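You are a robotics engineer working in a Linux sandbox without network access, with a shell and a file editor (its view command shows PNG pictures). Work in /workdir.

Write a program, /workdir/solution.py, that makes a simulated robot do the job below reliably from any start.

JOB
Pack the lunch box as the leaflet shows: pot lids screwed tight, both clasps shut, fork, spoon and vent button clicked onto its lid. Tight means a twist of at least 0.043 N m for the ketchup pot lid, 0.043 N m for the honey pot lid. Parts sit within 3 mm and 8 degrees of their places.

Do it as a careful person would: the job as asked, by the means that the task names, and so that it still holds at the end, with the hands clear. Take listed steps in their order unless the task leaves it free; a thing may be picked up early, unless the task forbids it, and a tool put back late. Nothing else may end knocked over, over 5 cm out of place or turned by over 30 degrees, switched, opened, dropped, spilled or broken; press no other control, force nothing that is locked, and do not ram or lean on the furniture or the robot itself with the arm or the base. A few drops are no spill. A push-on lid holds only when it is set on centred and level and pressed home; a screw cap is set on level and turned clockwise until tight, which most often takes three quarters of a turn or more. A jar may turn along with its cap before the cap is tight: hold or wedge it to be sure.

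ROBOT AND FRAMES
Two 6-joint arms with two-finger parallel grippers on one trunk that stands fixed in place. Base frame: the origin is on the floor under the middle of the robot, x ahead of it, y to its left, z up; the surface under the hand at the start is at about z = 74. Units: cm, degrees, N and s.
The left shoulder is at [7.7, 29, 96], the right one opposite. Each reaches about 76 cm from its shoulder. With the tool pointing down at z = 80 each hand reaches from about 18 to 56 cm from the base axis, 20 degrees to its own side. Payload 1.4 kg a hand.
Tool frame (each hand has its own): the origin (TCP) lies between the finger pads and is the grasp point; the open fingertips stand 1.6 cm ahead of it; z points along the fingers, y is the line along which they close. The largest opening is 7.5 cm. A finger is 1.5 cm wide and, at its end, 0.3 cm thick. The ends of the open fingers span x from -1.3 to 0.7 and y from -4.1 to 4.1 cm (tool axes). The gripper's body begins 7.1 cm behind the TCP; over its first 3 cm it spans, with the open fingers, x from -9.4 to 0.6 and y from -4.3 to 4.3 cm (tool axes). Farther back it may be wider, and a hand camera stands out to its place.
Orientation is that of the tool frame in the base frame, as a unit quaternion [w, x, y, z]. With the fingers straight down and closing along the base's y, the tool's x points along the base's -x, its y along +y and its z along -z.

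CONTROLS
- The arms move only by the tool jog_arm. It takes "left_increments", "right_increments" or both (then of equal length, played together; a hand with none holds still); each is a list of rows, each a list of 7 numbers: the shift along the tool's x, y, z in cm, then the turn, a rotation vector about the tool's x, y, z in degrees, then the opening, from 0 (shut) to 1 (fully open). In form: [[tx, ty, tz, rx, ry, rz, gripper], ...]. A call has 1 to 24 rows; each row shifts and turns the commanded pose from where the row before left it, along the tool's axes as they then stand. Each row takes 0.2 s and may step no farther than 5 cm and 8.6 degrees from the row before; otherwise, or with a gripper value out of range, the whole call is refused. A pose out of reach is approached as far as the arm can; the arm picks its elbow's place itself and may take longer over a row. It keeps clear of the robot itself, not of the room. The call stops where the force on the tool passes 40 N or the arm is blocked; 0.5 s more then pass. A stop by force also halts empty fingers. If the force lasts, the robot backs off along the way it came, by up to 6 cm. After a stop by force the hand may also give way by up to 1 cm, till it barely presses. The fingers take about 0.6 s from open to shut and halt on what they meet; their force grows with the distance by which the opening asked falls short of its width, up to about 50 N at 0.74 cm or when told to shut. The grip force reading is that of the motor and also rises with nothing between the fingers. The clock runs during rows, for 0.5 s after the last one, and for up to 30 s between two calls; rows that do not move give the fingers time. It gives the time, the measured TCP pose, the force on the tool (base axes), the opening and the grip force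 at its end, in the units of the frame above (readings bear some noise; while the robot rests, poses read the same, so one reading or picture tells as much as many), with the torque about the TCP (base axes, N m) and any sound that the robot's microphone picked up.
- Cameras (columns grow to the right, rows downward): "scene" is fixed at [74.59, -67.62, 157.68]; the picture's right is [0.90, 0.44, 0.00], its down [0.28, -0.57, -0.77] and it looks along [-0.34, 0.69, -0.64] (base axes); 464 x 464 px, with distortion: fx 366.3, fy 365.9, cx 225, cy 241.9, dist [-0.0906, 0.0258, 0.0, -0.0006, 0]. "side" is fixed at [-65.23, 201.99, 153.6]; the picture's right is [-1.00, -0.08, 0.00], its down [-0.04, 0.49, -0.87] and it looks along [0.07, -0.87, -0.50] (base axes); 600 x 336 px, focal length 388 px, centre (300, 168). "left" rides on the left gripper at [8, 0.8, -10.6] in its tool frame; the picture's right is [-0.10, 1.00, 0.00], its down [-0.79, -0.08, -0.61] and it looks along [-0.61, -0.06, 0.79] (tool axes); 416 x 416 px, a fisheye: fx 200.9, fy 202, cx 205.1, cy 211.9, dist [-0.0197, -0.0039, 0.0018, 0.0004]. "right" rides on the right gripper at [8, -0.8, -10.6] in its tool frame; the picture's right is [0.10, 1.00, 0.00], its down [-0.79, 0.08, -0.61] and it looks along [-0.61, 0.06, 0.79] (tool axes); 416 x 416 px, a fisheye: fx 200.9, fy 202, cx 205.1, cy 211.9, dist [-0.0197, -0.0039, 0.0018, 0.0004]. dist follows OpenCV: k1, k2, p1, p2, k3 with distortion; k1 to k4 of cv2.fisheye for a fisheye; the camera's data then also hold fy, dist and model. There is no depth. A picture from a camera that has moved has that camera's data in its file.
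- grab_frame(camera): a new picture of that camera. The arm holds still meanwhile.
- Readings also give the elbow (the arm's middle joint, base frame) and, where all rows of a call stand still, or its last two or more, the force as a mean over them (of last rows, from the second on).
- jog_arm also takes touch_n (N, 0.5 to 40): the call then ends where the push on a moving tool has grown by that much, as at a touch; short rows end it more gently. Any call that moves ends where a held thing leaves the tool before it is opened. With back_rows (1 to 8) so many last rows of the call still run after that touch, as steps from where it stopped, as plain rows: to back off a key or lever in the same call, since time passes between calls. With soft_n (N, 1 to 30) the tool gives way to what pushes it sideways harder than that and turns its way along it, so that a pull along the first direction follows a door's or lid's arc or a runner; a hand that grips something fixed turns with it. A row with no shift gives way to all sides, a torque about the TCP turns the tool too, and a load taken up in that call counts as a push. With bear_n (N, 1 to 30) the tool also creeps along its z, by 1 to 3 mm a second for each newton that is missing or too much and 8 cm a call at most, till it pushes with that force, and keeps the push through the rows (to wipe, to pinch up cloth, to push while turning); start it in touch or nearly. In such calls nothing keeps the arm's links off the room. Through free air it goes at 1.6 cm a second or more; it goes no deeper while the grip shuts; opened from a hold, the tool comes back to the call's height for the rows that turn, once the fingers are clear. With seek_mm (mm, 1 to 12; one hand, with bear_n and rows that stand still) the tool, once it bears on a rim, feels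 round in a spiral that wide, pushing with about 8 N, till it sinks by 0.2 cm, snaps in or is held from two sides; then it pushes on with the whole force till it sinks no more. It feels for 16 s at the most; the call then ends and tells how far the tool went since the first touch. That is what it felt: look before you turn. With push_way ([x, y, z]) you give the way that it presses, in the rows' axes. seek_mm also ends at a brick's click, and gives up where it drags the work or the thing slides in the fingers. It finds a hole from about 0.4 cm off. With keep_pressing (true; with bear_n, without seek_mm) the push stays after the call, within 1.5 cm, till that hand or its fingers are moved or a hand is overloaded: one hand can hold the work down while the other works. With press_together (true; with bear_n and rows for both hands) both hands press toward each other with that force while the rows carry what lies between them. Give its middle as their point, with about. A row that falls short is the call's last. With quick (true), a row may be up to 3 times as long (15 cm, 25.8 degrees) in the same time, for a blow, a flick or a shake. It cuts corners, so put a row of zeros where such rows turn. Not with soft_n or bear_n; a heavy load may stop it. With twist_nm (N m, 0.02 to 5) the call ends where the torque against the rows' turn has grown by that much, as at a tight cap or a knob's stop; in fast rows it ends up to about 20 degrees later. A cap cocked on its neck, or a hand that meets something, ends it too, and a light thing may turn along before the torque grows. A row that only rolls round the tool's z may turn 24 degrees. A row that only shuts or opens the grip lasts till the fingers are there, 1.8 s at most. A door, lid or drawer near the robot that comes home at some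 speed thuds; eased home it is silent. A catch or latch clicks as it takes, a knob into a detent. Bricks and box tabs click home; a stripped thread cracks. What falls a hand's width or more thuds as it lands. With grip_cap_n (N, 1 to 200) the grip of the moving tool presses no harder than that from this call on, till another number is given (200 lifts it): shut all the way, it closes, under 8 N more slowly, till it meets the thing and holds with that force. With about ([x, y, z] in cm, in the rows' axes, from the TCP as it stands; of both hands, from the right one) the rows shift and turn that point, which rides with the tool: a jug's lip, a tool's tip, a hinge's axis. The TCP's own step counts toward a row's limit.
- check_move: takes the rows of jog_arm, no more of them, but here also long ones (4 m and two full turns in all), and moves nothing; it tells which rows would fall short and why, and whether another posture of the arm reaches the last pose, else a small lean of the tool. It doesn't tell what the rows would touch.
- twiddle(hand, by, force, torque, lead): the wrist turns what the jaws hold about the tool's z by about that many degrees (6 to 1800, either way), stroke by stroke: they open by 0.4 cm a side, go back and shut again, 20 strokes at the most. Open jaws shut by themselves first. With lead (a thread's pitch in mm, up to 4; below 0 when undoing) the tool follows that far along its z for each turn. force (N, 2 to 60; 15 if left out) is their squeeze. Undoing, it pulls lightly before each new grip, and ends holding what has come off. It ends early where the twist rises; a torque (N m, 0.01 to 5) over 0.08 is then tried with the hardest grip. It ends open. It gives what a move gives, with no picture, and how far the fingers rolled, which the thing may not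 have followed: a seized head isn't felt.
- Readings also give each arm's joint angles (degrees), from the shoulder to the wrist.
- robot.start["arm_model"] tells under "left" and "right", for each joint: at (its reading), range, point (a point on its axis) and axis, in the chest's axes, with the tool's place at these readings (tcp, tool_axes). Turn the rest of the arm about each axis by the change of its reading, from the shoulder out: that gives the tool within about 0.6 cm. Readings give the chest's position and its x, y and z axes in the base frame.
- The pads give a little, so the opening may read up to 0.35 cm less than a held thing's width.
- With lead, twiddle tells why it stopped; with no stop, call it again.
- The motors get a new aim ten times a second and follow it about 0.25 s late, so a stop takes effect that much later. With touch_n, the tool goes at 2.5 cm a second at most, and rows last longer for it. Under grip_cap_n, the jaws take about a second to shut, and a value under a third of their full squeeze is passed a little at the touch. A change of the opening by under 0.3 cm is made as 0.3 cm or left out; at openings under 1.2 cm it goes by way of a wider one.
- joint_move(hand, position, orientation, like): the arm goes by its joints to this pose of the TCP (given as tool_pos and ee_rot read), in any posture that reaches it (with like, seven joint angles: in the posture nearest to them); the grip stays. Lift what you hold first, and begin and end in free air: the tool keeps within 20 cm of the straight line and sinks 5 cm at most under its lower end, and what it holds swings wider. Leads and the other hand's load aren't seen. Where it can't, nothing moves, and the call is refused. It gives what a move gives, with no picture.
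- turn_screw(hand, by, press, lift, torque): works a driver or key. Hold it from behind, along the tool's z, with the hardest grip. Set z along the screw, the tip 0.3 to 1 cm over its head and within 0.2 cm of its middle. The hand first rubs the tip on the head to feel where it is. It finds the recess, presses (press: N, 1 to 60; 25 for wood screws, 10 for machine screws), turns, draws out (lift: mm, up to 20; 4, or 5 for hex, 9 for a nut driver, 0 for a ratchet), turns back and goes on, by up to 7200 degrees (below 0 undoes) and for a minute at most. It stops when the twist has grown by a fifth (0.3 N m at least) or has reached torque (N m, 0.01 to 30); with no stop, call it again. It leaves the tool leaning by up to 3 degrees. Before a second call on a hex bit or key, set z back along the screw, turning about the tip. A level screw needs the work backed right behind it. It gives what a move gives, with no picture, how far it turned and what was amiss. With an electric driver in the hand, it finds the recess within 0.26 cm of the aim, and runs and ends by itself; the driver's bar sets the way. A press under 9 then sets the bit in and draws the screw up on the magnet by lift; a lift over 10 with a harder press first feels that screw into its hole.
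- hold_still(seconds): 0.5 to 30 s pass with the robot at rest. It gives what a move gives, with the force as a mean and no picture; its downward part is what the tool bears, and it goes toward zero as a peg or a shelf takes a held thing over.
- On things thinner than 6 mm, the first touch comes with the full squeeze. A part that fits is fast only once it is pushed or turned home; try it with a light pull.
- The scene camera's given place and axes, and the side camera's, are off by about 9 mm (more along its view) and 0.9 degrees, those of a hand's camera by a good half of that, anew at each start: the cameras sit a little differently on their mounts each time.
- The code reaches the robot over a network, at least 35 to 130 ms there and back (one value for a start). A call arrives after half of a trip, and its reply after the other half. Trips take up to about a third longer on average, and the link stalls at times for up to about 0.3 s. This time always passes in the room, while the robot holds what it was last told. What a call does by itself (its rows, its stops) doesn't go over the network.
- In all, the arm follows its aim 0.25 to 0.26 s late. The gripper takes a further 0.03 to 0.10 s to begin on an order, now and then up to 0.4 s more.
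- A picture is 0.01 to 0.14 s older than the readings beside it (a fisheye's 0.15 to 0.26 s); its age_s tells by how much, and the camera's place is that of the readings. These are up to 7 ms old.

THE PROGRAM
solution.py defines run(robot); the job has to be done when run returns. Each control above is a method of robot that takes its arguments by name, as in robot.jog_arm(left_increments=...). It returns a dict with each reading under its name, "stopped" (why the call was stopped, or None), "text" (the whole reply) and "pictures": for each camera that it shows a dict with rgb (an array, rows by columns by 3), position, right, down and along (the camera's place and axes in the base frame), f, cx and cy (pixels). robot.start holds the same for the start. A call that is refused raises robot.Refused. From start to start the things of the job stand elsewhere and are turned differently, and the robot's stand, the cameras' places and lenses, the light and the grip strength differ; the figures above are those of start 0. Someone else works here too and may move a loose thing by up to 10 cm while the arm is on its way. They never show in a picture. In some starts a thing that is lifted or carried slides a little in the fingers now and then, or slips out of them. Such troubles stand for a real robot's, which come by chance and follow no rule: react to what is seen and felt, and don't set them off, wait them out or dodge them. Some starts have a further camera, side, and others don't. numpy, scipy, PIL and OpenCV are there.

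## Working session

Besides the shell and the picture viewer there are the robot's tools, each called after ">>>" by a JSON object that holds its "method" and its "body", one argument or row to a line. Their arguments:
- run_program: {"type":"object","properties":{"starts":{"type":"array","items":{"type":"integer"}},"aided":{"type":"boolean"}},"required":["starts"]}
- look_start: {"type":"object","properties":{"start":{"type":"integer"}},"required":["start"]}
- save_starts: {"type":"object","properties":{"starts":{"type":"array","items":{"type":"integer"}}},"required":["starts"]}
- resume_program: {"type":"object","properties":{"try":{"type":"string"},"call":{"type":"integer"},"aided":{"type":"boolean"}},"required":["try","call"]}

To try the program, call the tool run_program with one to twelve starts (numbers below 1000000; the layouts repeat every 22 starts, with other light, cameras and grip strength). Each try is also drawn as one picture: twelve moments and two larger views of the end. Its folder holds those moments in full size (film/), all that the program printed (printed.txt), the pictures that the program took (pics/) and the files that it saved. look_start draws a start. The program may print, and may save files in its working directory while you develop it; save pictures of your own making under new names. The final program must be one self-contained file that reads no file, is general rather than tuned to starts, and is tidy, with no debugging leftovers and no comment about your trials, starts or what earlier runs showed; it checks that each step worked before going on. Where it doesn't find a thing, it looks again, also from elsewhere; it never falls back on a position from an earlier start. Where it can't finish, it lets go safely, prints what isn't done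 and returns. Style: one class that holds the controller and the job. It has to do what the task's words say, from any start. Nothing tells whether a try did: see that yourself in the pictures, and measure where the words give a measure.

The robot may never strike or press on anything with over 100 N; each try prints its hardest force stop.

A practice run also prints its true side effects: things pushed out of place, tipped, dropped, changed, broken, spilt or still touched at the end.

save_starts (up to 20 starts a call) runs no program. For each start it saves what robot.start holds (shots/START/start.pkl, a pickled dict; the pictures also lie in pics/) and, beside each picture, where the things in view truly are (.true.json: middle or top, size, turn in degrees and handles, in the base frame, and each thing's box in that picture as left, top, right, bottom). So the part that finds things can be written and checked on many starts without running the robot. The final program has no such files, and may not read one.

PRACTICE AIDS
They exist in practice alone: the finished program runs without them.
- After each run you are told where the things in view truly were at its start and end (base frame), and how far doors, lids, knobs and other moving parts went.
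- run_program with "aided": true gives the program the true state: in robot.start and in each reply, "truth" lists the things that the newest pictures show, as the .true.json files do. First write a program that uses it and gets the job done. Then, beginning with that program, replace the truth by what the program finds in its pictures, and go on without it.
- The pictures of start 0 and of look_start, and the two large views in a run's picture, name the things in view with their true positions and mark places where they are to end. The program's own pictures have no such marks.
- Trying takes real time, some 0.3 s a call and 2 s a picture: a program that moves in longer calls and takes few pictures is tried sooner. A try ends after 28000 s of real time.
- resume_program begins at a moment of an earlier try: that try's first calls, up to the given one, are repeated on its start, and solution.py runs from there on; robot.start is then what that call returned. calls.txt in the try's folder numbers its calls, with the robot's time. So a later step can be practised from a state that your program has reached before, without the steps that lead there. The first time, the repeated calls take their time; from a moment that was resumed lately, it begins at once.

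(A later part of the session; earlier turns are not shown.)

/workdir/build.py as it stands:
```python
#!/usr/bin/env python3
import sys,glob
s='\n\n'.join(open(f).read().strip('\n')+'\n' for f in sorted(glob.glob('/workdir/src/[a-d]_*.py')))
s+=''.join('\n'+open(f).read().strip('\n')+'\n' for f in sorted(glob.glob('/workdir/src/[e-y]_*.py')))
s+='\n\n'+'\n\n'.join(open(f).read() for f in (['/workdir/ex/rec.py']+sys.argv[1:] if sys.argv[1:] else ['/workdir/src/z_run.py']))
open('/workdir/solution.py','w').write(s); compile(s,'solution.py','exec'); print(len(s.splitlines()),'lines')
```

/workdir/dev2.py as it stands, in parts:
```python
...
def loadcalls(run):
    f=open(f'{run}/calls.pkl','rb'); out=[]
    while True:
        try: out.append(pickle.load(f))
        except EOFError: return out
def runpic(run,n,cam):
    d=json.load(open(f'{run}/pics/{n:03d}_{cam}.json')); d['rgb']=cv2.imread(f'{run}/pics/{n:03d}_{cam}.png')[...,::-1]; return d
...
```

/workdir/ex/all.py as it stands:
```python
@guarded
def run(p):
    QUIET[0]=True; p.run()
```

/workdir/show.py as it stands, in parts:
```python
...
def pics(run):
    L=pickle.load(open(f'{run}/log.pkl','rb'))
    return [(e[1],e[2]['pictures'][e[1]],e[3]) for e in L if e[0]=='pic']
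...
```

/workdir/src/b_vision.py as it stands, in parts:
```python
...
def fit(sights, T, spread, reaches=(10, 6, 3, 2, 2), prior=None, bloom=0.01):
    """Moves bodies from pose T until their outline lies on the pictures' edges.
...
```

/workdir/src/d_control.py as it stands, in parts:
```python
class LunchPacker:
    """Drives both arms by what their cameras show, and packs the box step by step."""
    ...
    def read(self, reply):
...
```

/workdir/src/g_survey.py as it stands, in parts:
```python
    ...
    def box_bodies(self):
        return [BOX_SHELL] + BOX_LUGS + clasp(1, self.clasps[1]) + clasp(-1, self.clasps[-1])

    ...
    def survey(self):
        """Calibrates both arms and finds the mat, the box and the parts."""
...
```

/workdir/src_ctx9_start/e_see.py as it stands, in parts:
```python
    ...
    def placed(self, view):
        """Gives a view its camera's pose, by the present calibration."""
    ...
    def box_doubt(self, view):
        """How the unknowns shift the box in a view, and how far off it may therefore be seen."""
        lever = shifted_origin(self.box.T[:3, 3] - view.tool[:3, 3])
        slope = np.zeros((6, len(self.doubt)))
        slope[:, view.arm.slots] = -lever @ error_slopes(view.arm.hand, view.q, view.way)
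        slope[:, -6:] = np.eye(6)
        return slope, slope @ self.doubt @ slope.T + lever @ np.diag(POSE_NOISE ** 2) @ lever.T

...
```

```bash
cd /workdir && python - <<'EOF'
from dev2 import *
for run,a,b,h in (('038_start4',10,17,'right'),('037_start4',10,17,'right'),('038_start6',29,36,'left')):
    C=loadcalls('runs/'+run)
    for n in range(a,b):
        name,k,r=C[n]; print(run,n,[ (t['centre'],t['yaw']) for t in r.get('truth',[]) if t['name']=='lunch box'] if name=='grab_frame' else (r[h+'_tool_pos'],r['clock']))
EOF
grep -n "def surveyed" -A16 dev2.py; grep -n "def logviews" -A16 dev2.py; ls runs/038_start6/pics | head -3
```

```text
038_start4 10 ([34.86, -9.9, 96.81], 17.3)
038_start4 11 [([53.7, 3.6, 77.6], -89.0)]
038_start4 12 ([47.05, -1.45, 91.54], 21.8)
038_start4 13 [([53.7, 3.6, 77.6], -89.0)]
038_start4 14 ([49.71, 2.92, 88.04], 25.8)
038_start4 15 [([52.3, 0.9, 77.6], -89.0)]
038_start4 16 ([41.21, -2.73, 94.3], 29.0)
037_start4 10 ([34.88, -9.83, 96.79], 17.4)
037_start4 11 [([53.7, 3.6, 77.6], -89.0)]
037_start4 12 ([46.55, -1.44, 91.56], 21.2)
037_start4 13 [([53.7, 3.6, 77.6], -89.0)]
037_start4 14 ([49.46, 2.64, 87.78], 25.2)
037_start4 15 [([53.7, 3.6, 77.6], -89.0)]
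037_start4 16 ([41.41, -2.81, 94.45], 28.4)
038_start6 29 ([34.85, 10.23, 97.0], 50.2)
038_start6 30 [([54.5, -3.9, 77.6], -89.0)]
038_start6 31 ([47.52, 0.83, 91.39], 54.4)
038_start6 32 [([54.5, -3.9, 77.6], -89.0)]
038_start6 33 ([48.93, -2.58, 88.09], 57.9)
038_start6 34 [([53.0, 3.6, 77.6], -89.0)]
038_start6 35 ([41.79, 3.0, 94.33], 61.5)
43:def surveyed(s,run=None):
44-    """packer and its views from a logged run"""
45-    run=run or rundir(s); C=loadcalls(run); p=packer(C[0][2]); out=[]
46-    fs=[f for f in sorted(glob.glob(run+'/pics/*.png'),key=lambda f:int(os.path.basename(f).split('_')[0])) if not os.path.basename(f).startswith('000_')]
47-    for name,k,r in C[1:]:
48-        if name=='grab_frame':
49-            f=fs.pop(0); n,cam=os.path.basename(f)[:-4].split('_'); pic=runpic(run,int(n),cam)
50-            if cam in SIDE:
51-                p.robot=Record(grab_frame=lambda camera:{'pictures':{cam:pic}}); out.append(p.look(p.arms[list(SIDE).index(cam)]))
52-        elif 'left_tool_pos' in r: p.read(r)
53-    return p,out
54-TN={'lunch box':'box','egg bread finger':'bread','pink snack cup':'pink cup','purple snack cup':'purple cup','cherry tomato':'tomato','round cheese':'cheese','lunch box lid':'box lid','lunch fork':'fork','lunch spoon':'spoon'}
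55-def ready(s):
56-    p,V=surveyed(s); p.state,p.doubt,A,T=pickle.load(open(f'v/cal{s}.pkl','rb')); p.box=Record(name='box',T=T)
57-    for a,(m,g) in zip(p.arms,A): a.mount,a.gains=m,g
58-    for v in V: vars(v).update(vars(make_view(v.picture,v.T,v.arm.gains))); p.placed(v)
59-    return p,V
8:def logviews(p,run,s):
9-    L=pickle.load(open(f'{run}/log.pkl','rb')); st=pickle.load(open(f'shots/{s}/start.pkl','rb')); cmd={h:toolpose(st,h) for h in SIDE}; out=[]
10-    for e in L:
11-        if e[0]=='jog':
12-            for r in e[2]: cmd[e[1]]=cmd[e[1]]@pose(r[:3],r[3:6])
13-        elif e[0]=='pic' and e[1] in SIDE:
14-            arm=p.arms[list(SIDE).index(e[1])]; p.read(e[3]); arm.aim=inverse(e[1],cmd[e[1]])
15-            if arm.aim is None or np.abs(arm.aim-arm.q).max()>3: arm.aim=arm.q
16-            p.robot=Record(grab_frame=lambda camera:e[2]); out.append(p.look(arm))
17-    return out
18-def unpack(d):
19-    v=make_view(d['pic'],d['T']); v.tool=d['tool']; v.width=d['width']; v.blockers=[(b,v.tool) for b in gripper(round(v.width,1))]; return v
20-def zoom(v,P,size,sc=8,items=(),pts=(),gam=.8,n=420):
21-    """a pinhole picture looking at P, upright, `size` cm wide"""
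22-    e=v.T[:3,3]; f=unit(np.array(P,float)-e); r=unit(np.cross(f,Z)); d=np.cross(f,r); k=size/n
23-    i,j=np.meshgrid(np.arange(n)-n/2,np.arange(n)-n/2); G=np.array(P)+i[...,None]*k*r+j[...,None]*k*d
24-    im=cv2.remap(v.picture['rgb'].astype(np.float32),project(v,G).astype(np.float32),None,cv2.INTER_LANCZOS4); im=np.ascontiguousarray((255*(im/255).clip(0,1)**gam).astype(np.uint8)[...,::-1])
000_left.json
000_left.png
000_right.json
```

```bash
cd /workdir && ./build.py ex/all.py >/dev/null; cat > replay.py <<'EOF'
"""a packer whose robot plays back a logged run"""
from dev2 import *
import dev
class Play:
    Refused=RuntimeError
    def __init__(s,run,n=0):
        s.run=run; s.C=loadcalls(run); s.start=s.C[0][2]; s.n=n; s.truth=None
        fs=[f for f in sorted(glob.glob(run+'/pics/*.png'),key=lambda f:int(os.path.basename(f).split('_')[0])) if not os.path.basename(f).startswith('000_')]
        s.pics=dict(zip([i for i,c in enumerate(s.C) if c[0]=='grab_frame'],fs))
    def jog_arm(s,**k):
        # all moves up to the next picture count as this one
        while s.C[s.n+1][0]!='grab_frame': s.n+=1
        return s.C[s.n][2] if s.C[s.n][0]!='grab_frame' else s.C[s.n-1][2]
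    def grab_frame(s,camera):
        s.jog_arm(); s.n+=1; n,cam=os.path.basename(s.pics[s.n])[:-4].split('_'); assert cam==camera
        return {'pictures':{cam:runpic(s.run,int(n),cam)}}
def player(run,n=0):
    r=Play(run,n); p=LunchPacker(r); LunchPacker.note=lambda self,*a,**k:print(*a) if VERB else None
    def glide(arm,*a,**k): pass
    def look(arm,old=p.look):
        while r.C[r.n+1][0]!='grab_frame':
            r.n+=1
            if 'left_tool_pos' in r.C[r.n][2]: p.read(r.C[r.n][2])
        return old(arm)
    p.glide=glide; p.send=lambda *a,**k:False; p.look=look
    return p
VERB=False
EOF
cat > t_sv.py <<'EOF'
from replay import *
for run in sys.argv[1:]:
    p=player('runs/'+run); V=[]; old=p.look
    def look(arm): V.append(old(arm)); return V[-1]
    p.look=look; p.search=lambda *a:[]
    try: p.survey()
    except LookupError as e: print(run,str(e)[:20],end=' ')
    o=[]
    for v in V:
        f=fit([(p.placed(v),p.box_bodies())],p.box.T,p.box_doubt(v)[1],(5,3,2,2)); o.append('%d/%d'%(f.support*100,f.count/max(f.support,.01)))
    print(' '.join(o))
EOF
python t_sv.py 038_start4 038_start6 038_start1 038_start5 038_start7 038_start8 037_start0 037_start2
```

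```text
Traceback (most recent call last):
  File "/workdir/t_sv.py", line 3, in <module>
    p=player('runs/'+run); V=[]; old=p.look
  File "/workdir/replay.py", line 18, in player
    r=Play(run,n); p=LunchPacker(r); LunchPacker.note=lambda self,*a,**k:print(*a) if VERB else None
                     ^^^^^^^^^^^
NameError: name 'LunchPacker' is not defined
```

```bash
cd /workdir && cat dev.py | head -12; head -7 dev2.py
```

```text
import os
os.environ["OMP_NUM_THREADS"]=os.environ["OPENBLAS_NUM_THREADS"]="1"
import glob,pickle,json,sys,os,time
for f in sorted(glob.glob('/workdir/src/[a-c]_*.py')): exec(compile(open(f).read(),f,'exec'))
np.set_printoptions(precision=2,suppress=True,linewidth=200)
def campose(p):
    u,_,v=np.linalg.svd(np.array([p['right'],p['down'],p['along']],float).T); return pose(p['position'],u@v)
def toolpose(r,h):
    q=r[h+'_ee_rot']; return pose(r[h+'_tool_pos'],Rotation.from_quat([*q[1:],q[0]]).as_matrix())
def runpics(run):
    L=pickle.load(open(f'{run}/log.pkl','rb'))
    return [(e[1],e[2]['pictures'][e[1]],e[3]) for e in L if e[0]=='pic']
from dev import *
NEEDED=[s.name for s in STEPS]
def packer(start,robot=None):
    s=''.join(open(f).read().strip('\n')+'\n\n' for f in sorted(glob.glob('/workdir/src/[d-y]_*.py')))
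    import dev
    exec(compile(s,'cls','exec'),vars(dev))
    return dev.LunchPacker(robot or Record(start=start))
```

```bash
cd /workdir && sed -i 's/p=LunchPacker(r); LunchPacker.note=/p=packer(None,r); type(p).note=/' replay.py && time python t_sv.py 038_start4 038_start6 038_start1 038_start5 038_start7 038_start8 037_start0 037_start2
```

```text
038_start4 not to be seen: divi 43/133 11/115 2/175 1/204 0/53 0/164 80/310 96/218 81/199 89/131 83/112 96/171 88/197 97/119 91/265 93/305 96/220 93/212 76/75 94/208 85/257 83/142 84/129 84/101 70/128 70/257 73/277 87/202 86/130 74/143
038_start6 not to be seen: divi 82/115 72/149 84/194 95/215 93/155 92/268 83/308 96/226 81/186 82/130 79/105 95/156 91/190 99/106 98/268 3/269 1/208 3/158 0/112 2/239 4/238 6/181 0/78 15/121 2/94 0/213 0/179 1/131 2/128 7/102
038_start1 not to be seen: divi 95/105 81/163 84/219 99/229 96/175 92/286 89/326 97/240 95/207 89/104 80/93 84/147 93/171 96/76 96/225 85/230 90/199 85/86 80/134 77/216 86/212 84/156 88/87 85/77 79/87 78/202 78/296 93/109 86/105 80/87
038_start5 not to be seen: divi 93/117 75/192 88/230 94/228 93/177 87/281 87/308 98/254 89/256 80/73 80/50 86/94 85/165 93/105 88/215 90/200 90/189 97/93 83/131 79/162 88/130 91/105 71/58 87/60 62/114 80/242 86/283 94/110 93/122 59/92
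038_start7 not to be seen: divi 81/102 89/151 90/208 90/228 94/178 95/272 94/304 98/234 81/211 86/106 84/90 93/135 94/185 97/106 92/249 88/265 97/200 92/138 80/146 84/225 84/204 97/142 92/59 88/81 84/37 88/194 79/264 98/76 86/87 79/85
038_start8 not to be seen: divi 95/125 72/175 86/241 97/243 96/180 92/290 94/310 91/257 97/252 81/78 82/55 80/101 92/164 95/88 88/221 88/208 92/194 97/109 76/137 79/178 95/193 95/121 86/80 80/64 78/98 75/204 84/309 98/139 95/112 79/88
037_start0 not to be seen: divi 74/141 75/103 72/148 86/213 93/107 91/258 88/266 94/231 80/232 94/123 81/110 93/153 81/228 94/108 90/291 91/311 90/232 95/204 75/83 85/200 87/274 94/135 84/116 83/85 67/135 69/264 82/263 91/177 63/89 72/147
037_start2 not to be seen: divi 94/69 88/169 90/212 98/210 92/144 91/269 89/310 98/229 93/188 86/86 82/78 77/123 92/140 81/71 91/192 96/185 95/154 89/70 85/130 84/163 93/167 95/112 85/92 79/61 77/104 67/192 88/295 98/93 89/107 77/87
real	0m47.852s
user	0m46.647s
sys	0m1.152s
```

```bash
cd /workdir && wc -l src/*.py && cat build.py ed.py
```

```text
   206 src/a_geom.py
   316 src/b_vision.py
   285 src/c_parts.py
   208 src/d_control.py
    44 src/e_see.py
    30 src/f_views.py
   146 src/g_survey.py
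   104 src/h_find.py
   175 src/i_plan.py
   192 src/j_handle.py
   272 src/k_steps.py
    50 src/l_job.py
  2028 total
#!/usr/bin/env python3
import sys,glob
s='\n\n'.join(open(f).read().strip('\n')+'\n' for f in sorted(glob.glob('/workdir/src/[a-d]_*.py')))
s+=''.join('\n'+open(f).read().strip('\n')+'\n' for f in sorted(glob.glob('/workdir/src/[e-y]_*.py')))
s+='\n\n'+'\n\n'.join(open(f).read() for f in (['/workdir/ex/rec.py']+sys.argv[1:] if sys.argv[1:] else ['/workdir/src/z_run.py']))
open('/workdir/solution.py','w').write(s); compile(s,'solution.py','exec'); print(len(s.splitlines()),'lines')
def sub(f,a,b,n=1):
    f=f if '/' in f else 'src/'+f+'.py'
    s=open(f).read(); assert a in s,(f,a); open(f,'w').write(s.replace(a,b) if n==0 else s.replace(a,b,n))
def cut(f,a,b,new):
    """replace from the start of a up to (not including) b"""
    f=f if '/' in f else 'src/'+f+'.py'
    s=open(f).read(); i=s.index(a); j=s.index(b,i+1) if b else len(s); open(f,'w').write(s[:i]+new+s[j:])
```

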